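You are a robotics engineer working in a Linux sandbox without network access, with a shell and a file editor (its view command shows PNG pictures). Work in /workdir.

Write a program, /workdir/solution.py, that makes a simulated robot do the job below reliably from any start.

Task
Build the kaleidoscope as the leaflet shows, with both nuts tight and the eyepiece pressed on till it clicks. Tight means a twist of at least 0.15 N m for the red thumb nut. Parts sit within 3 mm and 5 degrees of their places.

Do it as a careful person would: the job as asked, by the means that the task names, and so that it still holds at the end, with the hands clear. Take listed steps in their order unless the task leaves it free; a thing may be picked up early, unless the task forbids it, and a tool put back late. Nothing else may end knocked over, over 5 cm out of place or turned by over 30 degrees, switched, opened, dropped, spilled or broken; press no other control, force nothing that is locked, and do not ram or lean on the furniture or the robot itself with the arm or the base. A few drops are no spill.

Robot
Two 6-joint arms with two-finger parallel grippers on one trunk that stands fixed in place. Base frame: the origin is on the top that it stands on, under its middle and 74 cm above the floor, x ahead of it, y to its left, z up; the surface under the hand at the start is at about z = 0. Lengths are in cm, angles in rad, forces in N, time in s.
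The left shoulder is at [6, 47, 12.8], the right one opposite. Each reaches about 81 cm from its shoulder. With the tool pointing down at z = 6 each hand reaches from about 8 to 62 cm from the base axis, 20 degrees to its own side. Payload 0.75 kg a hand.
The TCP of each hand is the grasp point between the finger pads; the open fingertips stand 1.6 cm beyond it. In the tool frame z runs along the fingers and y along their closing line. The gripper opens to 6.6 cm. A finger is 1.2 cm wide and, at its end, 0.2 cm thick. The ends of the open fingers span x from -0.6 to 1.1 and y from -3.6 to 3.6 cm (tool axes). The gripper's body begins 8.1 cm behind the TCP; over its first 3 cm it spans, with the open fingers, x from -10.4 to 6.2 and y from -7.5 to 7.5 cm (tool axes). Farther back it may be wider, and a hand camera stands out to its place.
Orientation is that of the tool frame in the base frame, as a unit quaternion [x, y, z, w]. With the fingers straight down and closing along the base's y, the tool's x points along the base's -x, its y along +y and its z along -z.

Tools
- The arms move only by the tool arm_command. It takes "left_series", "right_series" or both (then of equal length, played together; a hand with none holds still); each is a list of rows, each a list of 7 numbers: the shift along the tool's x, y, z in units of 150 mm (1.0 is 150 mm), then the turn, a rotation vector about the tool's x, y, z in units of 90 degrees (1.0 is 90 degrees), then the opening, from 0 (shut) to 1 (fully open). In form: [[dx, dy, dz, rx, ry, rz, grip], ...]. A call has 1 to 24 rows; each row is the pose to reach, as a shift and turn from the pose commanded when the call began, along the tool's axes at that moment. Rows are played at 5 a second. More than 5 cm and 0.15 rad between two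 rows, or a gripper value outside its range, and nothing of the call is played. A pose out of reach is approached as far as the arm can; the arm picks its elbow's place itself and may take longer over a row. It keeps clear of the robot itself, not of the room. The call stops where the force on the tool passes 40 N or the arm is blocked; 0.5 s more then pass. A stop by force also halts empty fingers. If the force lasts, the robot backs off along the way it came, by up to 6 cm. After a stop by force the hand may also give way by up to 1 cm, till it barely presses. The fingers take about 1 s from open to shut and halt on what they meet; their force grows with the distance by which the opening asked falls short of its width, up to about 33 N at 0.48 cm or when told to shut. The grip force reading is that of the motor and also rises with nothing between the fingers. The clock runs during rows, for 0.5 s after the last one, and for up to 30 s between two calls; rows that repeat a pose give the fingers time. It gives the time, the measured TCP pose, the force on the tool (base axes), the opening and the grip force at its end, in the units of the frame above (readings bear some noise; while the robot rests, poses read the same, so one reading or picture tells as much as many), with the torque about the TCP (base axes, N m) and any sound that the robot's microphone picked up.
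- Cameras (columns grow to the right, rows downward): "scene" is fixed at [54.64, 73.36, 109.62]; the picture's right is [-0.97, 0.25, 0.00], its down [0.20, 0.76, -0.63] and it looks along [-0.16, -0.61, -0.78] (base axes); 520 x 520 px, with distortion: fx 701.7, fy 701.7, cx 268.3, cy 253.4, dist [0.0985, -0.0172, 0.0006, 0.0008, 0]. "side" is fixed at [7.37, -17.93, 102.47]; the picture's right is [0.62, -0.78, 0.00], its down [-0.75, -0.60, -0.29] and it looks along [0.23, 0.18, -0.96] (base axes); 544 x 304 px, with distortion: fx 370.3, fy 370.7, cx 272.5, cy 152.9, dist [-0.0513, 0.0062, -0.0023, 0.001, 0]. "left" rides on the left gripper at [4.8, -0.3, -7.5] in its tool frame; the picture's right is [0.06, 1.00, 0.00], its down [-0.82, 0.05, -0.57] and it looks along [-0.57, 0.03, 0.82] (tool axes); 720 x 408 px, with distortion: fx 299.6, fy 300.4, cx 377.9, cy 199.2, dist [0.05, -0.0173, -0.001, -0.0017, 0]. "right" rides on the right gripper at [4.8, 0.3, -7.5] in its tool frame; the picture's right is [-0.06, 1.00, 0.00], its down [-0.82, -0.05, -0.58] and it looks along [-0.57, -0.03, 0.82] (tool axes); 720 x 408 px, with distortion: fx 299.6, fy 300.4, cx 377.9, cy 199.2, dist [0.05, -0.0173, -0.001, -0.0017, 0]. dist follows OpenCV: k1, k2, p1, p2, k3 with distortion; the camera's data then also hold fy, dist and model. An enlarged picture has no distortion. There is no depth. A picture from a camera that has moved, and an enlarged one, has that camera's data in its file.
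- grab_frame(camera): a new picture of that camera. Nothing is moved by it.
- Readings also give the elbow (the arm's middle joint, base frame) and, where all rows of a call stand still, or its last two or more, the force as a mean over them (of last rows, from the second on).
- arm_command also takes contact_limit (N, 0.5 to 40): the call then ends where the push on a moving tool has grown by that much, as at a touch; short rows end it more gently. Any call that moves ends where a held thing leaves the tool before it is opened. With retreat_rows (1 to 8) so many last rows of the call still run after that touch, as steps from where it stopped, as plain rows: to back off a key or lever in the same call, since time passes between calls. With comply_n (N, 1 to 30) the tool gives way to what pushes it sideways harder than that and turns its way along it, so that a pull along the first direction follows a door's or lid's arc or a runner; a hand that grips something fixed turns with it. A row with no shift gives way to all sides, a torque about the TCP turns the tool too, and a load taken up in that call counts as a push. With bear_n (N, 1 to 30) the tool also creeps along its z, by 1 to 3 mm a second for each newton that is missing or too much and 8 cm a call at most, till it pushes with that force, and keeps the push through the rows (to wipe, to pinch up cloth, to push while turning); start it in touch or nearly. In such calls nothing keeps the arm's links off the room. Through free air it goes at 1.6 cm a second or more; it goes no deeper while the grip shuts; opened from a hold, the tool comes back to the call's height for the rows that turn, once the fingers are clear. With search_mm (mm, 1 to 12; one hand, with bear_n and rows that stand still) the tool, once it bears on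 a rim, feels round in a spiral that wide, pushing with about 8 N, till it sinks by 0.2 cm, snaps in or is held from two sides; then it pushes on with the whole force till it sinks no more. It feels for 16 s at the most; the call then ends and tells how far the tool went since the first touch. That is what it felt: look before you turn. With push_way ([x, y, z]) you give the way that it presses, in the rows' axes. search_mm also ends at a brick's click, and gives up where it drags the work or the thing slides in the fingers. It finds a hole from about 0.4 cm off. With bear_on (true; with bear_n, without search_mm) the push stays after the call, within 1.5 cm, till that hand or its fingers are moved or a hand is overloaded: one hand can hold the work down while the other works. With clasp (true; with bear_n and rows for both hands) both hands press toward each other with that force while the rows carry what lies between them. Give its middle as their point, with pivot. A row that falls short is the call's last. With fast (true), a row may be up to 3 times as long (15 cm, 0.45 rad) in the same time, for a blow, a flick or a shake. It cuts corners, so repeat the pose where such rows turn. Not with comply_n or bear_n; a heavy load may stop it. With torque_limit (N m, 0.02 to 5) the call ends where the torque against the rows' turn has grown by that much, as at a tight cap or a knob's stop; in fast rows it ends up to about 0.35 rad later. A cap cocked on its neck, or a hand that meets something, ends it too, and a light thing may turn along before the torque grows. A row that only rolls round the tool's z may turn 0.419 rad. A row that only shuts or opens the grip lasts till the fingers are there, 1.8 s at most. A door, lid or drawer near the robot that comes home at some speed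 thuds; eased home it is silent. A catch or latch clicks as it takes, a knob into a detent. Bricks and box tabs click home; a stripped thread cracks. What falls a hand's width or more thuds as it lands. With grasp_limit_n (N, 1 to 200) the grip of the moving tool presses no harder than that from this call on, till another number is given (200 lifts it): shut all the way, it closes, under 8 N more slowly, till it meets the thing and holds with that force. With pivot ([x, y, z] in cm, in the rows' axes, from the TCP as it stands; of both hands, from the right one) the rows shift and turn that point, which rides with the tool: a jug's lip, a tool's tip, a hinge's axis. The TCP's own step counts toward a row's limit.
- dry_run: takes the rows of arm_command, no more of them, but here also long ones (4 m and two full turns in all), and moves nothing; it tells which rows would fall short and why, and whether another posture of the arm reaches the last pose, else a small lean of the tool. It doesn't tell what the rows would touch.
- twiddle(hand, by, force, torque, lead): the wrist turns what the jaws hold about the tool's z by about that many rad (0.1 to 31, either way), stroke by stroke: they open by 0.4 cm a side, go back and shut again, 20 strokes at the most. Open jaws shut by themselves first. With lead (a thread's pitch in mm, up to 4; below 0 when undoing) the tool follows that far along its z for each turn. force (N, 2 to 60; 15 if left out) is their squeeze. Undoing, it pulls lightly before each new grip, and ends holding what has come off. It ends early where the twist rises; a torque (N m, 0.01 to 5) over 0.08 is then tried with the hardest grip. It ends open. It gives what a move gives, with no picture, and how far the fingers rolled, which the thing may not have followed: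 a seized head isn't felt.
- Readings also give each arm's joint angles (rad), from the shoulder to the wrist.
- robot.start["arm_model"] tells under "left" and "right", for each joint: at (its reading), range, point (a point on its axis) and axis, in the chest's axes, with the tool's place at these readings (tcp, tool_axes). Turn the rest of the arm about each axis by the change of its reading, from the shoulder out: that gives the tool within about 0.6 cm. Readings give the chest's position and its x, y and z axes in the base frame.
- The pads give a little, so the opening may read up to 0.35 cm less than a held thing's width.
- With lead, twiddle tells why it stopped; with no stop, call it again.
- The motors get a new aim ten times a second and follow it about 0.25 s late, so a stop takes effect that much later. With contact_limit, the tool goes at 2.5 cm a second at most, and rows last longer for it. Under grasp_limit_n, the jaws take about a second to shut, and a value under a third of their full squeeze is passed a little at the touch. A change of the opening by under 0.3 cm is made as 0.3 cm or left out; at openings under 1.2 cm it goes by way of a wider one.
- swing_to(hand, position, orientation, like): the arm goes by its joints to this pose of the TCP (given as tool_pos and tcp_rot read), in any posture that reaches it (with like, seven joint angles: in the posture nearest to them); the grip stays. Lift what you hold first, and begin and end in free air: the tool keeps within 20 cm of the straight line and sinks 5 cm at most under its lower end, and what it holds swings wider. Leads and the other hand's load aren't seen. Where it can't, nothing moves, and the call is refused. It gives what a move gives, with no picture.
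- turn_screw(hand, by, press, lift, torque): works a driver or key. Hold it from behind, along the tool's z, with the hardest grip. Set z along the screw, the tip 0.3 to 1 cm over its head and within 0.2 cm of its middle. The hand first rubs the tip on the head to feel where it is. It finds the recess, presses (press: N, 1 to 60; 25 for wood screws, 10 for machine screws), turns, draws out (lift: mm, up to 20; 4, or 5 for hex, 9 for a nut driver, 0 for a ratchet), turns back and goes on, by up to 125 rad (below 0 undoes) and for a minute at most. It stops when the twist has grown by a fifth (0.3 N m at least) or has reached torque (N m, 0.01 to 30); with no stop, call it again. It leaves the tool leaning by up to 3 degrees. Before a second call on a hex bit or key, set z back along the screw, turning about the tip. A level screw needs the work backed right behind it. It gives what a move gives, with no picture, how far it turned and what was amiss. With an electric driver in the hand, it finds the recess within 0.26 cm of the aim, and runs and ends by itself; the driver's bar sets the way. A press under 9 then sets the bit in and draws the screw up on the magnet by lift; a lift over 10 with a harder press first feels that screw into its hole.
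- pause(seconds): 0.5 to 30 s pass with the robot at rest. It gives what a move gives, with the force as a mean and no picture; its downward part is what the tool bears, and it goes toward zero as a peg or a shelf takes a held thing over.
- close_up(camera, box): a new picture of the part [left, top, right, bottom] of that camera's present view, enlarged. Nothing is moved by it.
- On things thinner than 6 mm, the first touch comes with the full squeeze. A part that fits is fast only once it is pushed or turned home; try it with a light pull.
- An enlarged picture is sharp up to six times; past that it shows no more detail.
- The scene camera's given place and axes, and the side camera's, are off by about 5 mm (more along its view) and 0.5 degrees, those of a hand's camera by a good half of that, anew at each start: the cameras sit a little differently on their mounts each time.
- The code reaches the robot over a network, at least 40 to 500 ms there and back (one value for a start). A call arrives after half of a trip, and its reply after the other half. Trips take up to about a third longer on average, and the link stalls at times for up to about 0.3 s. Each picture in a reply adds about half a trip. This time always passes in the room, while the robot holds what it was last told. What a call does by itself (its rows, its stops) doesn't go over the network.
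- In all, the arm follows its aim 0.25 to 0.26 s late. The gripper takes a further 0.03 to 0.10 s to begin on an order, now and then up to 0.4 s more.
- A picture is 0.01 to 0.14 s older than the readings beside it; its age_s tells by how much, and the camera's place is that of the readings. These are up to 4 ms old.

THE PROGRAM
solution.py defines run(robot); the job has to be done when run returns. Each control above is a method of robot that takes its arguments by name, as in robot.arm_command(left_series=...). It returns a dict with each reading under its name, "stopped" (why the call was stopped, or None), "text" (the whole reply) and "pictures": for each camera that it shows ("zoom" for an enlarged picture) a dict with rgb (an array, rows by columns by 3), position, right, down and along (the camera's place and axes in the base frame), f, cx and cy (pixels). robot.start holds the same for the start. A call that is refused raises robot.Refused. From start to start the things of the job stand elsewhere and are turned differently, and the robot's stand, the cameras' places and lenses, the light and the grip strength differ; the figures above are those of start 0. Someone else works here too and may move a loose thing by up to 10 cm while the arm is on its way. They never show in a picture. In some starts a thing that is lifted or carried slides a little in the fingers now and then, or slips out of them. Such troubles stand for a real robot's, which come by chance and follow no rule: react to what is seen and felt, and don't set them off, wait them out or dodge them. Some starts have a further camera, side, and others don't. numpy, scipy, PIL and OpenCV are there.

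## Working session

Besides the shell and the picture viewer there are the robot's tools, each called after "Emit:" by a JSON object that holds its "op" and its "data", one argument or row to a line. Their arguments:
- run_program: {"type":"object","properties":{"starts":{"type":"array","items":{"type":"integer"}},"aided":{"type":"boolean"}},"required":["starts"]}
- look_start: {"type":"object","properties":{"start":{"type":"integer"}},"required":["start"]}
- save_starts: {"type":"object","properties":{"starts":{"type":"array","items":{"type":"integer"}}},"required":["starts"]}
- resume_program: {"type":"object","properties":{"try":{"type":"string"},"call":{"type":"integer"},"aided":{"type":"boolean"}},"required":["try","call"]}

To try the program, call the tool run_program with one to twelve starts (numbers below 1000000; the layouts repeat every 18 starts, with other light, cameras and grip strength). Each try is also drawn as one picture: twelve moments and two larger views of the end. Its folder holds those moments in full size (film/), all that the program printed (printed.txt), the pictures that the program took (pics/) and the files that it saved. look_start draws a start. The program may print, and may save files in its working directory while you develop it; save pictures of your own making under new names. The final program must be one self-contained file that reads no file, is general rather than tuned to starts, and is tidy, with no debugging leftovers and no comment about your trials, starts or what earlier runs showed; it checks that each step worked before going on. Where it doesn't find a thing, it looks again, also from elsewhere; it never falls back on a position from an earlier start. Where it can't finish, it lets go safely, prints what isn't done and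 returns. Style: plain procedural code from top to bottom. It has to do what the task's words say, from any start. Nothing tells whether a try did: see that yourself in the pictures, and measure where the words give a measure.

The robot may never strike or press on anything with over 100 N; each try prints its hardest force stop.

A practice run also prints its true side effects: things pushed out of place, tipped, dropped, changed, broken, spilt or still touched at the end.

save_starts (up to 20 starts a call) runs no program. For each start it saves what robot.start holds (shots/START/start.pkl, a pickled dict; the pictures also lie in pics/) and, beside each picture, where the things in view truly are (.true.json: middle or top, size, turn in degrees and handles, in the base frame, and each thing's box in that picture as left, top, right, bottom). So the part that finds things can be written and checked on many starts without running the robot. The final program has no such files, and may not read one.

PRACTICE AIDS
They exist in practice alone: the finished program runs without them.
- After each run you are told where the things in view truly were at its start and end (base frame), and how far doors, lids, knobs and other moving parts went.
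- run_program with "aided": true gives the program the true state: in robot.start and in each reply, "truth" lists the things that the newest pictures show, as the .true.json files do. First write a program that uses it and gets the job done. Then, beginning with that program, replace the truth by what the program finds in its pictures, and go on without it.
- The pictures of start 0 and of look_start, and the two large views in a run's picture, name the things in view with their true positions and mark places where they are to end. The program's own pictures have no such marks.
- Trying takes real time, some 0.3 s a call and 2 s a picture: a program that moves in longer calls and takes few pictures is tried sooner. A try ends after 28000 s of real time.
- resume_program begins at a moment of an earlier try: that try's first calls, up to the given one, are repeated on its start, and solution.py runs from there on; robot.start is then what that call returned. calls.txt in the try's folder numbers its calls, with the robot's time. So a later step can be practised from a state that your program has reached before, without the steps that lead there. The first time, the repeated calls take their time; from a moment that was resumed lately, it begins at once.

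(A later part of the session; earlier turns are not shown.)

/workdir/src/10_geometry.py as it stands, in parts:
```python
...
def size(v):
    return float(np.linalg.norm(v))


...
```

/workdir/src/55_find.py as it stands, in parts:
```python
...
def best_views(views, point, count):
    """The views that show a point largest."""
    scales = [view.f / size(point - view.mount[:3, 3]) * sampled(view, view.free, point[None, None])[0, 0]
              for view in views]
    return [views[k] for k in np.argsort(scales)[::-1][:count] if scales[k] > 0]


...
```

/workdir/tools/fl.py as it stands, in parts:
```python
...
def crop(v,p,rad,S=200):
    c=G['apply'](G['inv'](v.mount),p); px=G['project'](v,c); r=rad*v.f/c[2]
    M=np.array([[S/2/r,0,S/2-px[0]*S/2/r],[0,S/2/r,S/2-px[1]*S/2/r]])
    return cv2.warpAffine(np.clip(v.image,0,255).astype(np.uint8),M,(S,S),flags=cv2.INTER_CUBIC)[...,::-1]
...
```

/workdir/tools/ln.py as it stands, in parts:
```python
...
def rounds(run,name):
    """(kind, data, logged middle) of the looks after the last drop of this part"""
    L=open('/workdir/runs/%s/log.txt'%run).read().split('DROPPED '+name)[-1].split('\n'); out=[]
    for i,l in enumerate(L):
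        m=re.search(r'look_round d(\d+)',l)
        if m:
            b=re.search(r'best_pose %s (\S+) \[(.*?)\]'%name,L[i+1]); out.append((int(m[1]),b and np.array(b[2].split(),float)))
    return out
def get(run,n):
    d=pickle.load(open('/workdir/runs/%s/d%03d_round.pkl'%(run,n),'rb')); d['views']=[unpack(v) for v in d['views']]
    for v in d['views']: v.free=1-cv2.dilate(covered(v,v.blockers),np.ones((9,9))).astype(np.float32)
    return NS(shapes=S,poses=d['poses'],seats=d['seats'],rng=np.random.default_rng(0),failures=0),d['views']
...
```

Emit:
{"op": "run_program", "data": {
  "starts": [208,209,210,211,212,213,214,215],
  "aided": true
}}

```text
start 208: the program ran to its end; ended at 1170 s after 581 calls; force stops 0; side effects: none; picture: runs/041_start208/film.png
truly, at the start (base frame, cm): kaleidoscope foot middle [28.0, -1.0, 6.8], turned -87.0 degrees; round mirror middle [37.9, 2.4, 2.0], turned 84.0 degrees; black spacer middle [39.8, 12.6, 1.9], turned -150.0 degrees; blue glass wheel middle [29.5, 18.1, 2.0], turned -87.0 degrees; orange glass wheel middle [17.2, -26.3, 2.0], turned -157.0 degrees; wooden arm middle [39.7, -13.4, 1.7], turned -87.0 degrees; brass tube middle [44.3, -26.1, 6.4], turned -54.0 degrees; mirror prism middle [39.1, 7.6, 6.9], turned -87.0 degrees; red thumb nut middle [40.6, 18.3, 1.9], turned 94.0 degrees; red thumb nut middle [31.7, -28.3, 1.9], turned -153.0 degrees; black eyepiece middle [43.4, 27.9, 2.2], turned -156.0 degrees; kaleidoscope board middle [39.5, -0.4, 1.6], turned -87.0 degrees; kaleidoscope leaflet middle [54.2, 0.5, 14.3], turned -87.0 degrees; blue glass block middle [30.8, 37.7, 1.1], turned -100.0 degrees; white glass block middle [39.8, 38.3, 1.1], turned -105.0 degrees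; blue glass block middle [22.5, 37.8, 1.1], turned 75.0 degrees
truly, at the end (base frame, cm): kaleidoscope foot middle [28.0, -1.0, 6.8], turned -87.0 degrees; round mirror middle [37.9, 2.4, 2.0], turned 84.0 degrees; black spacer middle [36.8, 5.3, 1.9], turned 54.0 degrees; blue glass wheel middle [29.5, 18.1, 2.0], turned -87.0 degrees; orange glass wheel middle [17.2, -26.3, 2.0], turned -157.0 degrees; wooden arm middle [39.7, -13.4, 1.7], turned -87.0 degrees; brass tube middle [44.3, -26.1, 6.4], turned -54.0 degrees; mirror prism middle [39.1, 7.6, 6.9], turned -87.0 degrees; red thumb nut middle [40.6, 18.3, 1.9], turned 94.0 degrees; red thumb nut middle [31.7, -28.3, 1.9], turned -153.0 degrees; black eyepiece middle [43.4, 27.9, 2.2], turned -156.0 degrees; blue glass block middle [22.5, 37.8, 1.1], turned 75.0 degrees; blue glass block middle [30.8, 37.7, 1.1], turned -100.0 degrees; white glass block middle [39.8, 38.3, 1.1], turned -105.0 degrees; green glass block middle [22.2, 49.3, 1.1], turned -15.0 degrees; blue glass block middle [30.6, 48.5, 1.1], turned -30.0 degrees
Not done: spacer, mirror, blue wheel, orange wheel, axle nut, arm, post nut, tube, prism, eyepiece.

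start 209: the program ran to its end; ended at 1678 s after 884 calls; force stops 0; side effects: none; picture: runs/041_start209/film.png
truly, at the start (base frame, cm): kaleidoscope foot middle [29.9, 0.5, 6.8], turned -88.0 degrees; round mirror middle [17.1, 11.9, 2.0], turned 17.0 degrees; black spacer middle [27.9, 29.1, 1.9], turned 65.0 degrees; blue glass wheel middle [29.2, 18.1, 2.0], turned 85.0 degrees; orange glass wheel middle [21.2, -25.2, 2.0], turned -61.0 degrees; wooden arm middle [41.3, -12.2, 1.7], turned -88.0 degrees; brass tube middle [45.8, -28.7, 6.4], turned -15.0 degrees; mirror prism middle [41.2, 8.8, 6.9], turned -88.0 degrees; red thumb nut middle [17.2, 1.3, 1.9], turned -165.0 degrees; red thumb nut middle [16.8, 17.5, 1.9], turned 168.0 degrees; black eyepiece middle [43.0, 30.1, 2.2], turned -22.0 degrees; kaleidoscope board middle [41.4, 0.8, 1.6], turned -88.0 degrees; white glass block middle [39.8, 38.3, 1.1], turned -105.0 degrees; blue glass block middle [30.8, 37.7, 1.1], turned -100.0 degrees; kaleidoscope leaflet middle [56.1, 1.2, 14.3], turned -88.0 degrees; blue glass block middle [22.5, 37.8, 1.1], turned 75.0 degrees
truly, at the end (base frame, cm): kaleidoscope foot middle [29.4, 1.9, 6.8], turned -86.0 degrees; round mirror middle [29.4, 1.8, 3.9], turned 8.0 degrees; blue glass wheel middle [29.1, 5.9, 6.4], turned 76.0 degrees; orange glass wheel middle [29.2, 6.0, 8.4], turned -56.0 degrees; wooden arm middle [29.3, -0.3, 11.0], turned -87.0 degrees; brass tube middle [45.8, -28.7, 6.4], turned -15.0 degrees; mirror prism middle [41.2, 8.8, 6.9], turned -88.0 degrees; red thumb nut middle [29.1, 5.9, 10.4], turned -145.0 degrees; red thumb nut middle [16.8, 17.5, 1.9], turned 168.0 degrees; black eyepiece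 middle [43.0, 30.1, 2.2], turned -22.0 degrees; blue glass block middle [22.5, 37.8, 1.1], turned 75.0 degrees; blue glass block middle [30.8, 37.7, 1.1], turned -100.0 degrees; white glass block middle [39.8, 38.3, 1.1], turned -105.0 degrees; green glass block middle [22.2, 49.3, 1.1], turned -15.0 degrees; blue glass block middle [30.6, 48.5, 1.1], turned -30.0 degrees; blue glass block middle [38.9, 48.2, 1.1], turned -80.0 degrees
Not done: arm, post nut, tube, prism, eyepiece.

start 210: the program ran to its end; ended at 1850 s after 899 calls; force stops 0; side effects: none; picture: runs/041_start210/film.png
truly, at the start (base frame, cm): kaleidoscope foot middle [30.1, -1.1, 6.8], turned -89.0 degrees; round mirror middle [41.3, -1.2, 2.0], turned 93.0 degrees; black spacer middle [47.4, 28.9, 1.9], turned 43.0 degrees; blue glass wheel middle [32.3, 17.9, 2.0], turned -89.0 degrees; orange glass wheel middle [16.2, -23.6, 1.9], turned -116.0 degrees; wooden arm middle [41.3, -14.0, 1.7], turned -89.0 degrees; brass tube middle [44.4, -26.9, 6.4], turned -151.0 degrees; mirror prism middle [41.5, 7.0, 6.9], turned -89.0 degrees; red thumb nut middle [42.1, 24.6, 1.9], turned -95.0 degrees; red thumb nut middle [42.7, 14.5, 1.9], turned -33.0 degrees; black eyepiece middle [22.6, 24.8, 2.2], turned 171.0 degrees; kaleidoscope board middle [41.6, -1.0, 1.6], turned -89.0 degrees; kaleidoscope leaflet middle [56.3, -0.7, 14.3], turned -89.0 degrees; blue glass block middle [30.8, 37.7, 1.1], turned -100.0 degrees; white glass block middle [39.8, 38.3, 1.1], turned -105.0 degrees; blue glass block middle [22.5, 37.8, 1.1], turned 75.0 degrees
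truly, at the end (base frame, cm): kaleidoscope foot middle [29.6, -1.1, 6.8], turned -93.0 degrees; round mirror middle [29.6, -1.3, 3.9], turned 9.0 degrees; blue glass wheel middle [29.8, 2.9, 6.4], turned -71.0 degrees; orange glass wheel middle [29.9, 2.9, 8.4], turned 165.0 degrees; wooden arm middle [29.4, -4.3, 10.9], turned -93.0 degrees; brass tube middle [29.6, -1.3, 13.8], turned 11.0 degrees; mirror prism middle [29.6, -1.3, 14.6], turned -108.0 degrees; red thumb nut middle [29.8, 2.9, 10.4], turned -130.0 degrees; red thumb nut middle [29.2, -7.9, 12.5], turned 19.0 degrees; black eyepiece middle [29.6, -1.3, 20.4], turned 18.0 degrees; blue glass block middle [22.5, 37.8, 1.1], turned 75.0 degrees; blue glass block middle [30.8, 37.7, 1.1], turned -100.0 degrees; white glass block middle [39.8, 38.3, 1.1], turned -105.0 degrees; green glass block middle [22.2, 49.3, 1.1], turned -15.0 degrees; blue glass block middle [30.6, 48.5, 1.1], turned -30.0 degrees; blue glass block middle [39.0, 48.2, 1.1], turned -80.0 degrees
The kaleidoscope is built.

start 211: the program ran to its end; ended at 1643 s after 885 calls; force stops 0; side effects: none; picture: runs/041_start211/film.png
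truly, at the start (base frame, cm): kaleidoscope foot middle [31.0, 1.0, 6.8], turned -90.0 degrees; round mirror middle [42.8, -0.2, 2.0], turned 73.0 degrees; black spacer middle [18.1, 14.2, 1.9], turned 45.0 degrees; blue glass wheel middle [33.5, 20.0, 2.0], turned -90.0 degrees; orange glass wheel middle [25.0, -18.0, 2.0], turned -90.0 degrees; wooden arm middle [42.0, -12.0, 1.7], turned -90.0 degrees; brass tube middle [24.4, -40.2, 2.0], turned -9.0 degrees; mirror prism middle [42.5, 9.0, 6.9], turned -90.0 degrees; red thumb nut middle [19.5, -7.3, 1.9], turned -150.0 degrees; red thumb nut middle [15.4, 8.5, 1.2], turned -89.0 degrees; black eyepiece middle [43.2, 29.5, 2.2], turned -86.0 degrees; kaleidoscope board middle [42.5, 1.0, 1.6], turned -90.0 degrees; kaleidoscope leaflet middle [57.2, 1.0, 14.3], turned -90.0 degrees; blue glass block middle [30.8, 37.7, 1.1], turned -100.0 degrees; white glass block middle [39.8, 38.3, 1.1], turned -105.0 degrees; blue glass block middle [22.5, 37.8, 1.1], turned 75.0 degrees
truly, at the end (base frame, cm): kaleidoscope foot middle [30.9, 1.6, 6.8], turned -90.0 degrees; round mirror middle [30.9, 1.3, 3.9], turned 56.0 degrees; blue glass wheel middle [30.9, 5.6, 6.4], turned -104.0 degrees; orange glass wheel middle [30.9, 5.6, 8.4], turned -73.0 degrees; wooden arm middle [30.9, -1.6, 10.9], turned -90.0 degrees; brass tube middle [30.8, 1.4, 13.8], turned 153.0 degrees; mirror prism middle [30.8, 1.4, 14.6], turned -97.0 degrees; red thumb nut middle [30.9, 5.6, 10.4], turned -46.0 degrees; red thumb nut middle [30.9, -5.2, 12.5], turned -67.0 degrees; black eyepiece middle [30.8, 1.4, 20.4], turned -114.0 degrees; blue glass block middle [22.5, 37.8, 1.1], turned 75.0 degrees; blue glass block middle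 [30.8, 37.7, 1.1], turned -100.0 degrees; white glass block middle [39.8, 38.3, 1.1], turned -105.0 degrees; blue glass block middle [30.6, 48.5, 1.1], turned -30.0 degrees; green glass block middle [22.2, 49.3, 1.1], turned -15.0 degrees; blue glass block middle [39.0, 48.2, 1.1], turned -80.0 degrees
The kaleidoscope is built.

start 212: the program ran to its end; ended at 1725 s after 855 calls; force stops 0; side effects: none; picture: runs/041_start212/film.png
truly, at the start (base frame, cm): kaleidoscope foot middle [35.8, -5.1, 6.8], turned -89.0 degrees; round mirror middle [23.8, 8.2, 2.0], turned -46.0 degrees; black spacer middle [27.5, 24.2, 1.9], turned 150.0 degrees; blue glass wheel middle [43.6, 12.5, 2.0], turned -177.0 degrees; orange glass wheel middle [24.2, -24.1, 2.0], turned -163.0 degrees; wooden arm middle [47.0, -17.9, 1.7], turned -89.0 degrees; brass tube middle [52.7, -32.8, 6.4], turned -2.0 degrees; mirror prism middle [47.1, 3.1, 6.9], turned -89.0 degrees; red thumb nut middle [24.7, -10.2, 1.9], turned -2.0 degrees; red thumb nut middle [39.0, -24.0, 1.9], turned -23.0 degrees; black eyepiece middle [44.3, 24.7, 2.2], turned 141.0 degrees; kaleidoscope board middle [47.3, -4.9, 1.6], turned -89.0 degrees; blue glass block middle [35.8, 32.7, 1.1], turned -100.0 degrees; blue glass block middle [27.5, 32.8, 1.1], turned 75.0 degrees; white glass block middle [44.8, 33.3, 1.1], turned -105.0 degrees; kaleidoscope leaflet middle [61.9, -4.7, 14.3], turned -89.0 degrees
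truly, at the end (base frame, cm): kaleidoscope foot middle [34.9, -5.4, 6.8], turned -87.0 degrees; round mirror middle [34.8, -5.7, 3.9], turned 104.0 degrees; blue glass wheel middle [34.7, -1.4, 6.4], turned 169.0 degrees; orange glass wheel middle [34.7, -1.4, 8.4], turned -161.0 degrees; wooden arm middle [35.1, -8.6, 10.9], turned -88.0 degrees; brass tube middle [35.0, -5.6, 13.8], turned 45.0 degrees; mirror prism middle [35.0, -5.6, 14.6], turned -76.0 degrees; red thumb nut middle [34.7, -1.4, 10.4], turned 20.0 degrees; red thumb nut middle [35.2, -12.2, 12.5], turned -16.0 degrees; black eyepiece middle [35.0, -5.6, 20.4], turned -134.0 degrees; blue glass block middle [27.5, 32.8, 1.1], turned 75.0 degrees; blue glass block middle [35.8, 32.7, 1.1], turned -100.0 degrees; white glass block middle [44.8, 33.3, 1.1], turned -105.0 degrees; green glass block middle [27.2, 44.3, 1.1], turned -15.0 degrees; blue glass block middle [35.6, 43.5, 1.1], turned -30.0 degrees; blue glass block middle [44.0, 43.2, 1.1], turned -80.0 degrees
The kaleidoscope is built.

start 213: the program ran to its end; ended at 2131 s after 1105 calls; force stops 0; side effects: none; picture: runs/041_start213/film.png
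truly, at the start (base frame, cm): kaleidoscope foot middle [30.0, 0.4, 6.8], turned -92.0 degrees; round mirror middle [41.5, -0.2, 2.0], turned -99.0 degrees; black spacer middle [18.5, 11.4, 1.9], turned 29.0 degrees; blue glass wheel middle [29.3, 19.0, 2.0], turned 91.0 degrees; orange glass wheel middle [19.5, -27.2, 2.0], turned -179.0 degrees; wooden arm middle [31.1, -16.6, 1.7], turned -98.0 degrees; brass tube middle [33.5, -40.9, 2.1], turned 3.0 degrees; mirror prism middle [41.8, 8.1, 6.9], turned -92.0 degrees; red thumb nut middle [17.4, -12.3, 1.9], turned -101.0 degrees; red thumb nut middle [42.6, -25.0, 1.9], turned 146.0 degrees; black eyepiece middle [35.0, 29.1, 2.2], turned -76.0 degrees; kaleidoscope board middle [41.5, 0.1, 1.6], turned -92.0 degrees; kaleidoscope leaflet middle [56.2, -0.4, 14.3], turned -92.0 degrees; blue glass block middle [30.8, 37.7, 1.1], turned -100.0 degrees; white glass block middle [39.8, 38.3, 1.1], turned -105.0 degrees; blue glass block middle [22.5, 37.8, 1.1], turned 75.0 degrees
truly, at the end (base frame, cm): kaleidoscope foot middle [29.3, 1.4, 6.8], turned -90.0 degrees; round mirror middle [29.3, 1.2, 3.9], turned 141.0 degrees; blue glass wheel middle [29.4, 5.4, 6.4], turned 104.0 degrees; orange glass wheel middle [29.3, 5.4, 8.4], turned -177.0 degrees; wooden arm middle [29.3, -1.8, 10.9], turned -90.0 degrees; brass tube middle [29.3, 1.2, 13.8], turned 166.0 degrees; mirror prism middle [29.3, 1.2, 14.6], turned -15.0 degrees; red thumb nut middle [29.4, 5.4, 10.4], turned -58.0 degrees; red thumb nut middle [29.3, -5.4, 12.5], turned -163.0 degrees; black eyepiece middle [29.3, 1.2, 20.4], turned 43.0 degrees; blue glass block middle [22.5, 37.8, 1.1], turned 75.0 degrees; blue glass block middle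 [30.8, 37.7, 1.1], turned -100.0 degrees; white glass block middle [39.8, 38.3, 1.1], turned -105.0 degrees; green glass block middle [22.2, 49.3, 1.1], turned -15.0 degrees; blue glass block middle [30.6, 48.5, 1.1], turned -30.0 degrees; blue glass block middle [38.9, 48.2, 1.1], turned -80.0 degrees
The kaleidoscope is built.

start 214: the program ran to its end; ended at 2059 s after 1168 calls; force stops 0; side effects: none; picture: runs/041_start214/film.png
truly, at the start (base frame, cm): kaleidoscope foot middle [31.0, -4.0, 6.8], turned -90.0 degrees; round mirror middle [16.9, 18.1, 1.7], turned 171.0 degrees; black spacer middle [43.6, 13.6, 1.9], turned 110.0 degrees; blue glass wheel middle [33.5, 15.0, 2.0], turned -90.0 degrees; orange glass wheel middle [22.4, -28.9, 2.0], turned 88.0 degrees; wooden arm middle [42.0, -17.0, 1.7], turned -90.0 degrees; brass tube middle [42.3, -32.4, 6.4], turned -146.0 degrees; mirror prism middle [42.5, 4.0, 6.9], turned -90.0 degrees; red thumb nut middle [16.4, -14.0, 1.1], turned 15.0 degrees; red thumb nut middle [30.8, -19.4, 1.9], turned 154.0 degrees; black eyepiece middle [47.5, 23.7, 2.2], turned 156.0 degrees; kaleidoscope board middle [42.5, -4.0, 1.6], turned -90.0 degrees; kaleidoscope leaflet middle [57.2, -4.0, 14.3], turned -90.0 degrees; blue glass block middle [30.8, 32.7, 1.1], turned -100.0 degrees; blue glass block middle [22.5, 32.8, 1.1], turned 75.0 degrees; white glass block middle [39.8, 33.3, 1.1], turned -105.0 degrees
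truly, at the end (base frame, cm): kaleidoscope foot middle [31.0, -3.8, 6.8], turned -90.0 degrees; round mirror middle [31.0, -4.1, 3.9], turned -99.0 degrees; blue glass wheel middle [31.0, 0.2, 6.4], turned -105.0 degrees; orange glass wheel middle [30.9, 0.2, 8.4], turned -178.0 degrees; wooden arm middle [42.0, -17.0, 1.7], turned -90.0 degrees; brass tube middle [42.3, -32.4, 6.4], turned -146.0 degrees; mirror prism middle [42.5, 4.0, 6.9], turned -90.0 degrees; red thumb nut middle [16.4, -14.0, 1.1], turned 15.0 degrees; red thumb nut middle [31.8, -1.8, 8.7], turned 151.0 degrees; black eyepiece middle [47.5, 23.7, 2.2], turned 156.0 degrees; blue glass block middle [22.5, 32.8, 1.1], turned 75.0 degrees; blue glass block middle [30.8, 32.7, 1.1], turned -100.0 degrees; white glass block middle [39.8, 33.3, 1.1], turned -105.0 degrees; blue glass block middle [30.6, 43.5, 1.1], turned -30.0 degrees; green glass block middle [22.2, 44.3, 1.1], turned -15.0 degrees; blue glass block middle [39.0, 43.2, 1.1], turned -80.0 degrees
Not done: axle nut, arm, post nut, tube, prism, eyepiece.

start 215: the program ran to its end; ended at 1425 s after 766 calls; force stops 0; side effects: none; picture: runs/041_start215/film.png
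truly, at the start (base frame, cm): kaleidoscope foot middle [31.0, 1.0, 6.8], turned -90.0 degrees; round mirror middle [16.5, 3.4, 1.6], turned 54.0 degrees; black spacer middle [26.4, 32.0, 0.9], turned -84.0 degrees; blue glass wheel middle [33.5, 20.0, 2.0], turned -90.0 degrees; orange glass wheel middle [21.3, -17.4, 2.0], turned 110.0 degrees; wooden arm middle [42.0, -12.0, 1.7], turned -90.0 degrees; brass tube middle [33.0, -28.2, 6.4], turned 112.0 degrees; mirror prism middle [42.5, 9.0, 6.9], turned -90.0 degrees; red thumb nut middle [33.4, -17.5, 1.9], turned -91.0 degrees; red thumb nut middle [17.6, 11.4, 1.9], turned -71.0 degrees; black eyepiece middle [48.9, 30.3, 2.2], turned -72.0 degrees; kaleidoscope board middle [42.5, 1.0, 1.6], turned -90.0 degrees; blue glass block middle [30.8, 37.7, 1.1], turned -100.0 degrees; white glass block middle [39.8, 38.3, 1.1], turned -105.0 degrees; blue glass block middle [22.5, 37.8, 1.1], turned 75.0 degrees; kaleidoscope leaflet middle [57.2, 1.0, 14.3], turned -90.0 degrees
truly, at the end (base frame, cm): kaleidoscope foot middle [30.9, 1.3, 6.8], turned -94.0 degrees; round mirror middle [31.0, 1.1, 3.9], turned 48.0 degrees; blue glass wheel middle [31.2, 5.3, 6.4], turned -109.0 degrees; orange glass wheel middle [31.2, 5.3, 8.4], turned 105.0 degrees; wooden arm middle [30.7, -1.9, 10.9], turned -94.0 degrees; brass tube middle [30.9, 1.2, 13.8], turned 152.0 degrees; mirror prism middle [30.9, 1.2, 14.6], turned -121.0 degrees; red thumb nut middle [30.4, -5.5, 12.5], turned -83.0 degrees; red thumb nut middle [31.2, 5.3, 10.4], turned -58.0 degrees; black eyepiece middle [30.9, 1.1, 20.4], turned -123.0 degrees; blue glass block middle [22.5, 37.8, 1.1], turned 75.0 degrees; blue glass block middle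 [30.8, 37.7, 1.1], turned -100.0 degrees; white glass block middle [39.8, 38.3, 1.1], turned -105.0 degrees; green glass block middle [22.2, 49.3, 1.1], turned -15.0 degrees; blue glass block middle [30.6, 48.5, 1.1], turned -30.0 degrees; blue glass block middle [38.9, 48.2, 1.1], turned -80.0 degrees
The kaleidoscope is built.
```

```bash
cd /workdir; for s in 208 209 214; do echo "=== $s"; grep -E "DROP|VICT|LOSE|plan_move|search_for|pick_up|is_seated|insert|set_aside|best_pose|held_in|stopped|heard" runs/041_start$s/log.txt | sed 's/ cpu.*//; s/  */ /g; s/ foot (\[.*//' | cut -c1-170 | awk '/DROP /{f=1} f' | tail -42; done
```

```text
=== 208
 736 #354 plan_move spacer -> None
 736 #355 LOSE spacer [36.08 5.39 1.12] truth ([36.8, 5.3, 1.9], 54.0, 180, [1.0, 2.8])
 787 #380 best_pose spacer 0.43 [35.14 -8.92 2.04] lean 84
 804 #390 best_pose spacer 0.80 [36.1 5.37 2.06] lean 0
 804 #390 search_for spacer -> True
 804 #390 plan_move spacer True -> None
 804 #390 plan_move spacer -> None
 804 #391 LOSE spacer [36.1 5.37 1.16] truth ([36.8, 5.3, 1.9], 54.0, 180, [1.0, 2.8])
 846 #414 best_pose spacer 0.85 [36.1 5.35 2. ] lean 0
 846 #414 search_for spacer -> True
 846 #414 plan_move spacer True -> None
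 846 #414 plan_move spacer -> None
 846 #415 LOSE spacer [36.1 5.34 1.1 ] truth ([36.8, 5.3, 1.9], 54.0, 180, [1.0, 2.8])
 897 #440 best_pose spacer 0.49 [41.8 17.83 1.33] lean 85
 919 #451 best_pose spacer 0.50 [35.23 -9.46 2.02] lean 90
 937 #461 best_pose spacer 0.33 [35.07 -7.22 1.61] lean 86
 959 #473 best_pose spacer 0.84 [36.09 5.38 2. ] lean 0
 959 #473 search_for spacer -> True
 959 #473 plan_move spacer True -> None
 959 #473 plan_move spacer -> None
 959 #474 LOSE spacer [36.09 5.38 1.1 ] truth ([36.8, 5.3, 1.9], 54.0, 180, [1.0, 2.8])
1017 #500 best_pose spacer 0.80 [36.09 5.38 2.05] lean 0
1017 #500 search_for spacer -> True
1017 #500 plan_move spacer True -> None
1017 #500 plan_move spacer -> None
1017 #501 LOSE spacer [36.1 5.38 1.15] truth ([36.8, 5.3, 1.9], 54.0, 180, [1.0, 2.8])
1057 #522 best_pose spacer 0.81 [36.09 5.39 2.01] lean 0
1057 #522 search_for spacer -> True
1057 #522 plan_move spacer True -> None
1057 #522 plan_move spacer -> None
1057 #523 LOSE spacer [36.09 5.39 1.11] truth ([36.8, 5.3, 1.9], 54.0, 180, [1.0, 2.8])
1103 #545 best_pose spacer 0.43 [34.45 1.53 1.98] lean 89
1121 #555 best_pose spacer 0.84 [36.09 5.4 2.01] lean 0
1121 #555 search_for spacer -> True
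1121 #555 plan_move spacer True -> None
1121 #555 plan_move spacer -> None
1121 #556 LOSE spacer [36.09 5.4 1.11] truth ([36.8, 5.3, 1.9], 54.0, 180, [1.0, 2.8])
1168 #580 best_pose spacer 0.82 [36.09 5.37 2.01] lean 0
1168 #580 search_for spacer -> True
1168 #580 plan_move spacer True -> None
1168 #580 plan_move spacer -> None
1168 #581 LOSE spacer [36.09 5.37 1.11] truth ([36.8, 5.3, 1.9], 54.0, 180, [1.0, 2.8])
=== 209
 669 #346 plan_move axle nut -> left lean 0 cost 1.2 open 4.1 place None
 682 #353 pick_up axle nut left lean 0 cost 1.2 open 4.1 place None -> True
 698 #365 held_in axle nut True [-0.01 0.01 0.6 ] lean 0.2
 702 #367 insert left axle nut -> True
 702 #371 is_seated axle nut True [ 0.01 -0.01 0.61] lean 0.9 truth ([29.8, 4.5, 11.0], -148.0, 0, [10.1, 11.8])
 826 #437 ! arm_command ['stopped in row 19 (left hand): the torque grew by the amount asked; the commanded pose is now the measured one']
 842 #456 is_seated axle nut True [0.06 0.02 0.01] lean 0.8 truth ([29.1, 5.9, 10.4], -145.0, 0, [9.5, 11.2])
 853 #459 plan_move arm -> right lean 0 cost 2.0 open 6.6 place None
 867 #467 pick_up arm right lean 0 cost 2.0 open 6.6 place None -> True
 870 #468 DROP arm 8/10 [29.54 -1.54 16.41]
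 874 #472 DROPPED arm truth ([29.3, -0.3, 11.0], -87.0, 28, [7.8, 14.2]) grips False
 874 #472 insert right arm -> False
 878 #475 LOSE arm [29.58 -1.74 18.85] truth ([29.3, -0.3, 11.0], -87.0, 28, [7.8, 14.2])
 878 #475 set_aside right arm -> None
 924 #497 best_pose arm 0.42 [29.2 -1.16 11.11] lean 2
 973 #521 best_pose arm 0.29 [30.01 -8.43 4.98] lean 5
 994 #532 best_pose arm 0.30 [ 37.66 -10.42 4.49] lean 9
1013 #543 best_pose arm 0.26 [35.62 -7.3 3.92] lean 9
1036 #554 best_pose arm 0.34 [ 29.07 -10.99 4.21] lean 15
1091 #581 best_pose arm 0.35 [29.57 -5.02 8.41] lean 66
1111 #591 best_pose arm 0.42 [29.28 0.15 7.51] lean 41
1128 #601 best_pose arm 0.26 [33.11 -5.8 6.24] lean 58
1146 #611 best_pose arm 0.34 [29.77 -7.49 8.35] lean 71
1167 #622 best_pose arm 0.27 [34.88 -7.13 4.86] lean 40
1239 #657 best_pose arm 0.26 [40.14 36.28 0.31] lean 12
1256 #667 best_pose arm 0.25 [40.06 36.02 0.67] lean 6
1273 #676 best_pose arm 0.18 [39.09 46.79 0.19] lean 13
1289 #685 best_pose arm 0.29 [39.82 50.07 1.13] lean 7
1306 #694 best_pose arm 0.29 [57.98 33.82 0.11] lean 8
1356 #719 best_pose arm 0.40 [29.07 -1.95 11.96] lean 8
1373 #729 best_pose arm 0.41 [29.17 -1.36 9.65] lean 5
1392 #740 best_pose arm 0.29 [31.47 -3.11 12.24] lean 14
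1415 #752 best_pose arm 0.33 [29.47 -4.96 9.09] lean 8
1431 #762 best_pose arm 0.27 [26.78 -5.16 5.85] lean 10
1487 #791 best_pose arm 0.45 [29.21 -2.11 9.44] lean 52
1503 #801 best_pose arm 0.29 [30.45 -6.74 9.39] lean 74
1523 #813 best_pose arm 0.31 [31.82 -7.85 7.29] lean 63
1592 #848 best_pose arm 0.19 [38.59 46.27 0.66] lean 12
1612 #858 best_pose arm 0.22 [38.12 50.17 1. ] lean 10
1660 #874 best_pose arm 0.16 [-7.03 39.91 0.84] lean 18
1678 #884 best_pose arm 0.18 [42.89 50.07 0.04] lean 16
1678 #884 search_for arm -> False
=== 214
1181 #653 best_pose axle nut 0.38 [37.83 44.96 1.61] lean 107
1208 #664 best_pose axle nut 0.37 [39.06 42.08 0.87] lean 10
1226 #675 best_pose axle nut 0.06 [28.69 2.86 2.33] lean 22
1274 #701 best_pose axle nut 0.25 [31.99 3.77 5.1 ] lean 32
1291 #711 best_pose axle nut 0.05 [34.05 1.29 3.88] lean 36
1303 #720 best_pose axle nut 0.14 [27.45 -1.11 4.97] lean 91
1323 #732 best_pose axle nut 0.53 [31.78 4.59 5.84] lean 32
1343 #745 best_pose axle nut 0.55 [31.78 4.52 5.78] lean 35
1368 #761 best_pose axle nut 0.54 [31.7 4.52 5.76] lean 32
1416 #790 best_pose axle nut 0.00 [31.97 -2.9 3.4 ] lean 0
1427 #799 best_pose axle nut 0.21 [31.51 3.4 4.79] lean 90
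1443 #809 best_pose axle nut 0.13 [27.3 0.47 3.52] lean 153
1459 #819 best_pose axle nut 0.45 [34.37 2.07 5.42] lean 128
1472 #828 best_pose axle nut 0.52 [27.39 -3.09 5.83] lean 25
1496 #842 best_pose axle nut 0.63 [27.34 -3.11 5.79] lean 33
1496 #842 search_for axle nut -> True
1496 #842 plan_move axle nut True -> None
1496 #842 plan_move axle nut -> None
1496 #843 LOSE axle nut [27.01 -3.48 5.04] truth ([31.8, -1.8, 8.7], 151.0, 0, [7.8, 9.6])
1527 #864 best_pose axle nut 0.06 [31.79 2.91 4.62] lean 93
1540 #873 best_pose axle nut 0.13 [27.48 -1.84 5.26] lean 91
1552 #882 best_pose axle nut 0.44 [33.6 3.11 5.37] lean 30
1595 #907 best_pose axle nut 0.10 [32.73 2.85 3.44] lean 40
1608 #916 best_pose axle nut 0.13 [27.64 0.23 3.31] lean 154
1624 #926 best_pose axle nut 0.05 [30.19 2.67 2.56] lean 27
1634 #935 best_pose axle nut 0.02 [29.63 -2.87 3.23] lean 93
1711 #972 best_pose axle nut 0.38 [38.15 44.75 2.23] lean 21
1730 #982 best_pose axle nut 0.36 [38.28 42.1 1.28] lean 94
1767 #1006 best_pose axle nut 0.13 [31.43 2.67 4.62] lean 96
1788 #1016 best_pose axle nut 0.04 [33.56 1.31 3.99] lean 34
1800 #1025 best_pose axle nut 0.14 [28.05 -2.21 5.18] lean 68
1813 #1034 best_pose axle nut 0.45 [31.32 4.77 6.6 ] lean 53
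1830 #1044 best_pose axle nut 0.29 [33.89 11.76 12.85] lean 32
1884 #1074 best_pose axle nut 0.10 [31.52 3.12 4.7 ] lean 103
1898 #1083 best_pose axle nut 0.08 [27.72 -1.22 4.85] lean 177
1912 #1092 best_pose axle nut 0.06 [28.34 0.67 3.77] lean 27
1978 #1127 best_pose axle nut 0.04 [28.32 -0.69 3.52] lean 27
1990 #1136 best_pose axle nut 0.04 [33.16 -2.1 3.37] lean 81
2015 #1147 best_pose axle nut 0.38 [38.53 42.49 2.84] lean 17
2039 #1158 best_pose axle nut 0.35 [39.3 45.37 1.83] lean 163
2058 #1168 best_pose axle nut 0.29 [39.42 49.4 0.52] lean 23
2058 #1168 search_for axle nut -> False
```

```bash
cd /workdir && for d in runs/034* runs/036* runs/039* runs/040* runs/041*; do grep -HE "left the tool|leaves the tool|slipped|thud|has left" $d/log.txt | sed 's/runs.//; s/.log.txt//; s/  */ /g' | cut -c1-170; done | head -60; ls runs/037_start900; grep -c . runs/037_start900/calls.txt; grep -lE "thud|left the" runs/03[378]*/calls.txt
```

```text
034_start121:1240 #638 ! arm_command ['stopped in row 9 (left hand): the held thing left the tool; the commanded pose is now the measured one']
036_start3001: 485 #242 ! arm_command ['stopped in row 6 (right hand): the held thing left the tool; the commanded pose is now the measured one']
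036_start3001: 923 #509 ! arm_command ['stopped in row 6 (right hand): the held thing left the tool; the commanded pose is now the measured one']
036_start3001:1236 #705 ! arm_command ['heard: thud', 'stopped in row 7 (right hand): the held thing left the tool; the commanded pose is now the measured one']
036_start4517: 478 #239 ! arm_command ['stopped in row 5 (left hand): the held thing left the tool; the commanded pose is now the measured one']
039_start43: 359 #178 ! arm_command ['stopped in row 19 (left hand): the held thing left the tool; the commanded pose is now the measured one']
040_start201: 346 #170 ! arm_command ['heard: thud']
040_start201:1436 #829 ! arm_command ['heard: thud']
040_start201:1736 #1007 ! arm_command ['heard: thud']
040_start202: 553 #303 ! arm_command ['heard: thud']
040_start202:1154 #681 ! arm_command ['heard: thud']
040_start203: 515 #241 ! arm_command ['heard: thud']
040_start203: 646 #313 ! arm_command ['heard: thud']
040_start204: 904 #540 ! arm_command ['heard: thud']
040_start204:1262 #759 ! arm_command ['heard: thud, thud']
040_start205: 469 #217 ! arm_command ['heard: thud']
040_start205:1506 #781 ! arm_command ['heard: thud']
040_start207:1582 #877 ! arm_command ['heard: thud']
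041_start208: 394 #179 ! arm_command ['heard: thud']
041_start208: 554 #258 ! arm_command ['stopped in row 2 (left hand): the held thing left the tool; the commanded pose is now the measured one']
041_start209: 364 #172 ! arm_command ['heard: thud']
041_start210: 477 #202 ! arm_command ['heard: thud']
041_start210: 637 #278 ! arm_command ['heard: thud']
041_start211: 636 #326 ! arm_command ['heard: thud']
041_start212: 486 #206 ! arm_command ['heard: thud']
041_start213:1457 #762 ! arm_command ['heard: thud']
calls.txt
film
film.png
pics
printed.txt
solution.py
680
```

```bash
cd /workdir && for x in "034_start121 638" "036_start3001 242" "036_start3001 509" "036_start3001 705" "036_start4517 239" "039_start43 178" "041_start208 258"; do set -- $x; echo "== $x"; grep -B3 -A9 "#$2 .*held thing" runs/$1/log.txt | grep -E "held thing|LOSE|pick_up|insert|search_for|best_pose|plan_move|put_down|DROP" | sed 's/ cpu.*//; s/  */ /g; s/; the commanded.*//' | cut -c1-150; done; head -3 runs/037_start900/calls.txt | cut -c1-300;  echo; grep -E "DROP |DROPPED|LOSE|pick_up|plan_move|search_for|put_down|held thing" runs/041_start208/log.txt | head -24 | sed 's/ cpu.*//; s/  */ /g' | cut -c1-160
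```

```text
== 034_start121 638
1240 #638 ! arm_command ['stopped in row 9 (left hand): the held thing left the tool
1240 #638 insert left prism -> False
== 036_start3001 242
 465 #234 plan_move mirror -> right lean 30 cost 6.3 open 5.5 place (array([ 10., -12., 0.]), 0)
 485 #242 ! arm_command ['stopped in row 6 (right hand): the held thing left the tool
 488 #245 LOSE mirror [44.39 5.13 4.34] truth ([44.1, 4.9, 2.0], 71.0, 0, [1.0, 2.9])
 488 #245 pick_up mirror right lean 30 cost 6.3 open 5.5 place (array([ 10., -12., 0.]), 0) -> False
 546 #273 best_pose mirror 0.81 [44.04 5.19 2.04] lean 0
 546 #273 search_for mirror -> True
 546 #273 plan_move mirror -> right lean 30 cost 6.7 open 5.5 place (array([12., -2., 0.]), 0)
== 036_start3001 509
 909 #501 plan_move arm -> right lean 0 cost 1.8 open 6.6 place None
 923 #509 ! arm_command ['stopped in row 6 (right hand): the held thing left the tool
 926 #512 LOSE arm [ 42.02 -11.78 4.65] truth ([41.9, -12.4, 1.7], -89.0, 0, [1.0, 2.4])
 926 #512 pick_up arm right lean 0 cost 1.8 open 6.6 place None -> False
 972 #537 best_pose arm 0.85 [ 41.97 -12.11 1.8 ] lean 0
 972 #537 search_for arm -> True
 972 #537 plan_move arm -> right lean 0 cost 2.7 open 6.6 place None
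== 036_start3001 705
1234 #704 pick_up tube right lean 60 cost 4.0 open 5.3 place None -> True
1236 #705 ! arm_command ['heard: thud', 'stopped in row 7 (right hand): the held thing left the tool
1236 #705 insert right tube -> False
== 036_start4517 239
 475 #238 pick_up blue wheel left lean 0 cost 1.7 open 3.7 place None -> True
 478 #239 ! arm_command ['stopped in row 5 (left hand): the held thing left the tool
 478 #239 insert left blue wheel -> False
 480 #242 LOSE blue wheel [32.88 18.3 8.52] truth ([33.6, 20.2, 2.0], -90.0, 0, [1.0, 3.0])
 538 #270 best_pose blue wheel 0.86 [32.83 20.34 2.08] lean 0
== 039_start43 178
 350 #176 pick_up axle nut left lean 60 cost 17.1 open 4.1 place (array([11.36, -6.64, 1.2 ]), 90) -> True
 359 #178 ! arm_command ['stopped in row 19 (left hand): the held thing left the tool
 359 #178 put_down left axle nut [11.36 -6.64 1.2 ] 4.1 -> None
== 041_start208 258
 547 #256 pick_up spacer left lean 60 cost 4.6 open 3.5 place None -> True
 554 #258 ! arm_command ['stopped in row 2 (left hand): the held thing left the tool
 554 #258 insert left spacer -> False
1 0.9 s swing_to
2 4.7 s arm_command
3 4.9 s grab_frame

 375 #171 plan_move spacer -> left lean 30 cost 2.9 open 3.5 place None
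 386 #176 pick_up spacer left lean 30 cost 2.9 open 3.5 place None -> True
 393 #178 DROP spacer 23/26 [27.63 3.65 14.8 ]
 397 #182 DROPPED spacer truth ([34.2, 12.6, 1.9], 3.0, 90, [0.8, 3.0]) grips False
 400 #185 LOSE spacer [26.51 3.24 16.98] truth ([34.2, 12.6, 1.9], 3.0, 90, [0.8, 3.0])
 492 #232 search_for spacer -> True
 492 #232 plan_move spacer -> left lean 90 cost 9.8 open 3.5 place (array([ 9.1, 10. , 0.9]), 90)
 508 #238 pick_up spacer left lean 90 cost 9.8 open 3.5 place (array([ 9.1, 10. , 0.9]), 90) -> True
 526 #246 put_down left spacer [ 9.1 10. 0.9] 3.5 -> None
 535 #249 plan_move spacer -> left lean 60 cost 4.6 open 3.5 place None
 547 #256 pick_up spacer left lean 60 cost 4.6 open 3.5 place None -> True
 554 #258 ! arm_command ['stopped in row 2 (left hand): the held thing left the tool; the commanded pose is now the measured one']
 556 #261 LOSE spacer [27.06 3.22 12. ] truth ([36.8, 5.3, 1.9], 54.0, 180, [1.0, 2.8])
 668 #317 search_for spacer -> True
 668 #317 plan_move spacer True -> None
 668 #317 plan_move spacer -> None
 668 #318 LOSE spacer [36.1 5.37 1.09] truth ([36.8, 5.3, 1.9], 54.0, 180, [1.0, 2.8])
 736 #354 search_for spacer -> True
 736 #354 plan_move spacer True -> None
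 736 #354 plan_move spacer -> None
 736 #355 LOSE spacer [36.08 5.39 1.12] truth ([36.8, 5.3, 1.9], 54.0, 180, [1.0, 2.8])
 804 #390 search_for spacer -> True
 804 #390 plan_move spacer True -> None
 804 #390 plan_move spacer -> None
```

```bash
cd /workdir && cat tools/ln.py; grep -E "DROP|look_round|LOSE" runs/041_start214/log.txt | tail -52 | head -14 | cut -c1-140; grep -E "DROP|look_round" runs/041_start209/log.txt | awk '/DROP arm/{f=1} f' | head -30 | tr '\n' ';' | sed 's/  */ /g'
```

```text
from fl import *
from types import SimpleNamespace as NS
globals().update({k:v for k,v in G.items() if not k.startswith('__') and k not in ('crop','cases')})
S=all_shapes()
def rounds(run,name):
    """(kind, data, logged middle) of the looks after the last drop of this part"""
    L=open('/workdir/runs/%s/log.txt'%run).read().split('DROPPED '+name)[-1].split('\n'); out=[]
    for i,l in enumerate(L):
        m=re.search(r'look_round d(\d+)',l)
        if m:
            b=re.search(r'best_pose %s (\S+) \[(.*?)\]'%name,L[i+1]); out.append((int(m[1]),b and np.array(b[2].split(),float)))
    return out
def get(run,n):
    d=pickle.load(open('/workdir/runs/%s/d%03d_round.pkl'%(run,n),'rb')); d['views']=[unpack(v) for v in d['views']]
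    for v in d['views']: v.free=1-cv2.dilate(covered(v,v.blockers),np.ones((9,9))).astype(np.float32)
    return NS(shapes=S,poses=d['poses'],seats=d['seats'],rng=np.random.default_rng(0),failures=0),d['views']
CASES=[('040_start200','arm',[44.6,-14.6,2.9]),('040_start204','prism',[41.4,-0.6,3.1]),('040_start206','orange wheel',[37.3,-21.2,6.2])]
if __name__=='__main__':
    rows=[]
    for run,name,p in CASES:
        n=[n for n,m in rounds(run,name) if m is not None and size((m-p)[:2])<4][0]; job,V=get(run,n)
        ims=[crop(v,np.array(p),9,300) for v in best_views(V,np.array(p),4)]
        rows.append(np.hstack(ims+[np.zeros((300,300,3),np.uint8)]*(4-len(ims))))
    cv2.imwrite('/workdir/view/m.png',np.vstack(rows))
1050 #577     look_round d49 6
1060 #586     look_round d50 6
1073 #595     look_round d51 6
1097 #609     look_round d52 8
1108 #618     look_round d53 6
1161 #643     look_round d54 12
1181 #653     look_round d55 5
1208 #664     look_round d56 5
1226 #675     look_round d57 6
1263 #692     look_round d58 8
1274 #701     look_round d59 6
1291 #711     look_round d60 6
1303 #720     look_round d61 6
1323 #732     look_round d62 6
 870 #468 DROP arm 8/10 [29.54 -1.54 16.41]; 874 #472 DROPPED arm truth ([29.3, -0.3, 11.0], -87.0, 28, [7.8, 14.2]) grips False; 902 #487 look_round d46 6; 924 #497 look_round d47 6; 953 #511 look_round d48 7; 973 #521 look_round d49 6; 994 #532 look_round d50 6;1013 #543 look_round d51 6;1036 #554 look_round d52 6;1067 #570 look_round d53 8;1091 #581 look_round d54 6;1111 #591 look_round d55 6;1128 #601 look_round d56 6;1146 #611 look_round d57 6;1167 #622 look_round d58 6;1222 #648 look_round d59 12;1239 #657 look_round d60 5;1256 #667 look_round d61 5;1273 #676 look_round d62 5;1289 #685 look_round d63 5;1306 #694 look_round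 d64 5;1337 #709 look_round d65 8;1356 #719 look_round d66 6;1373 #729 look_round d67 6;1392 #740 look_round d68 6;1415 #752 look_round d69 6;1431 #762 look_round d70 6;1464 #781 look_round d71 10;1487 #791 look_round d72 6;1503 #801 look_round d73 6;
```

```bash
cd /workdir && cat > tools/ln6.py <<'EOF'
from ln import *
rows=[]
for run,n,p in (('041_start214',58,[31.4,-1.8,8.7]),('041_start209',65,[29.3,-0.3,11.0]),('041_start208',None,[36.5,5.3,2])):
    if n is None:
        n=[n for n,m in rounds(run,'spacer') if m is not None and size((m-p)[:2])<2][0]
    job,V=get(run,n)
    ims=[crop(v,np.array(p),8,300) for v in best_views(V,np.array(p),5)]
    rows.append(np.hstack(ims+[np.zeros((300,300,3),np.uint8)]*(5-len(ims))))
cv2.imwrite('/workdir/view/m.png',np.vstack(rows))
EOF
./py tools/ln6.py
```

```text
(no output)
```

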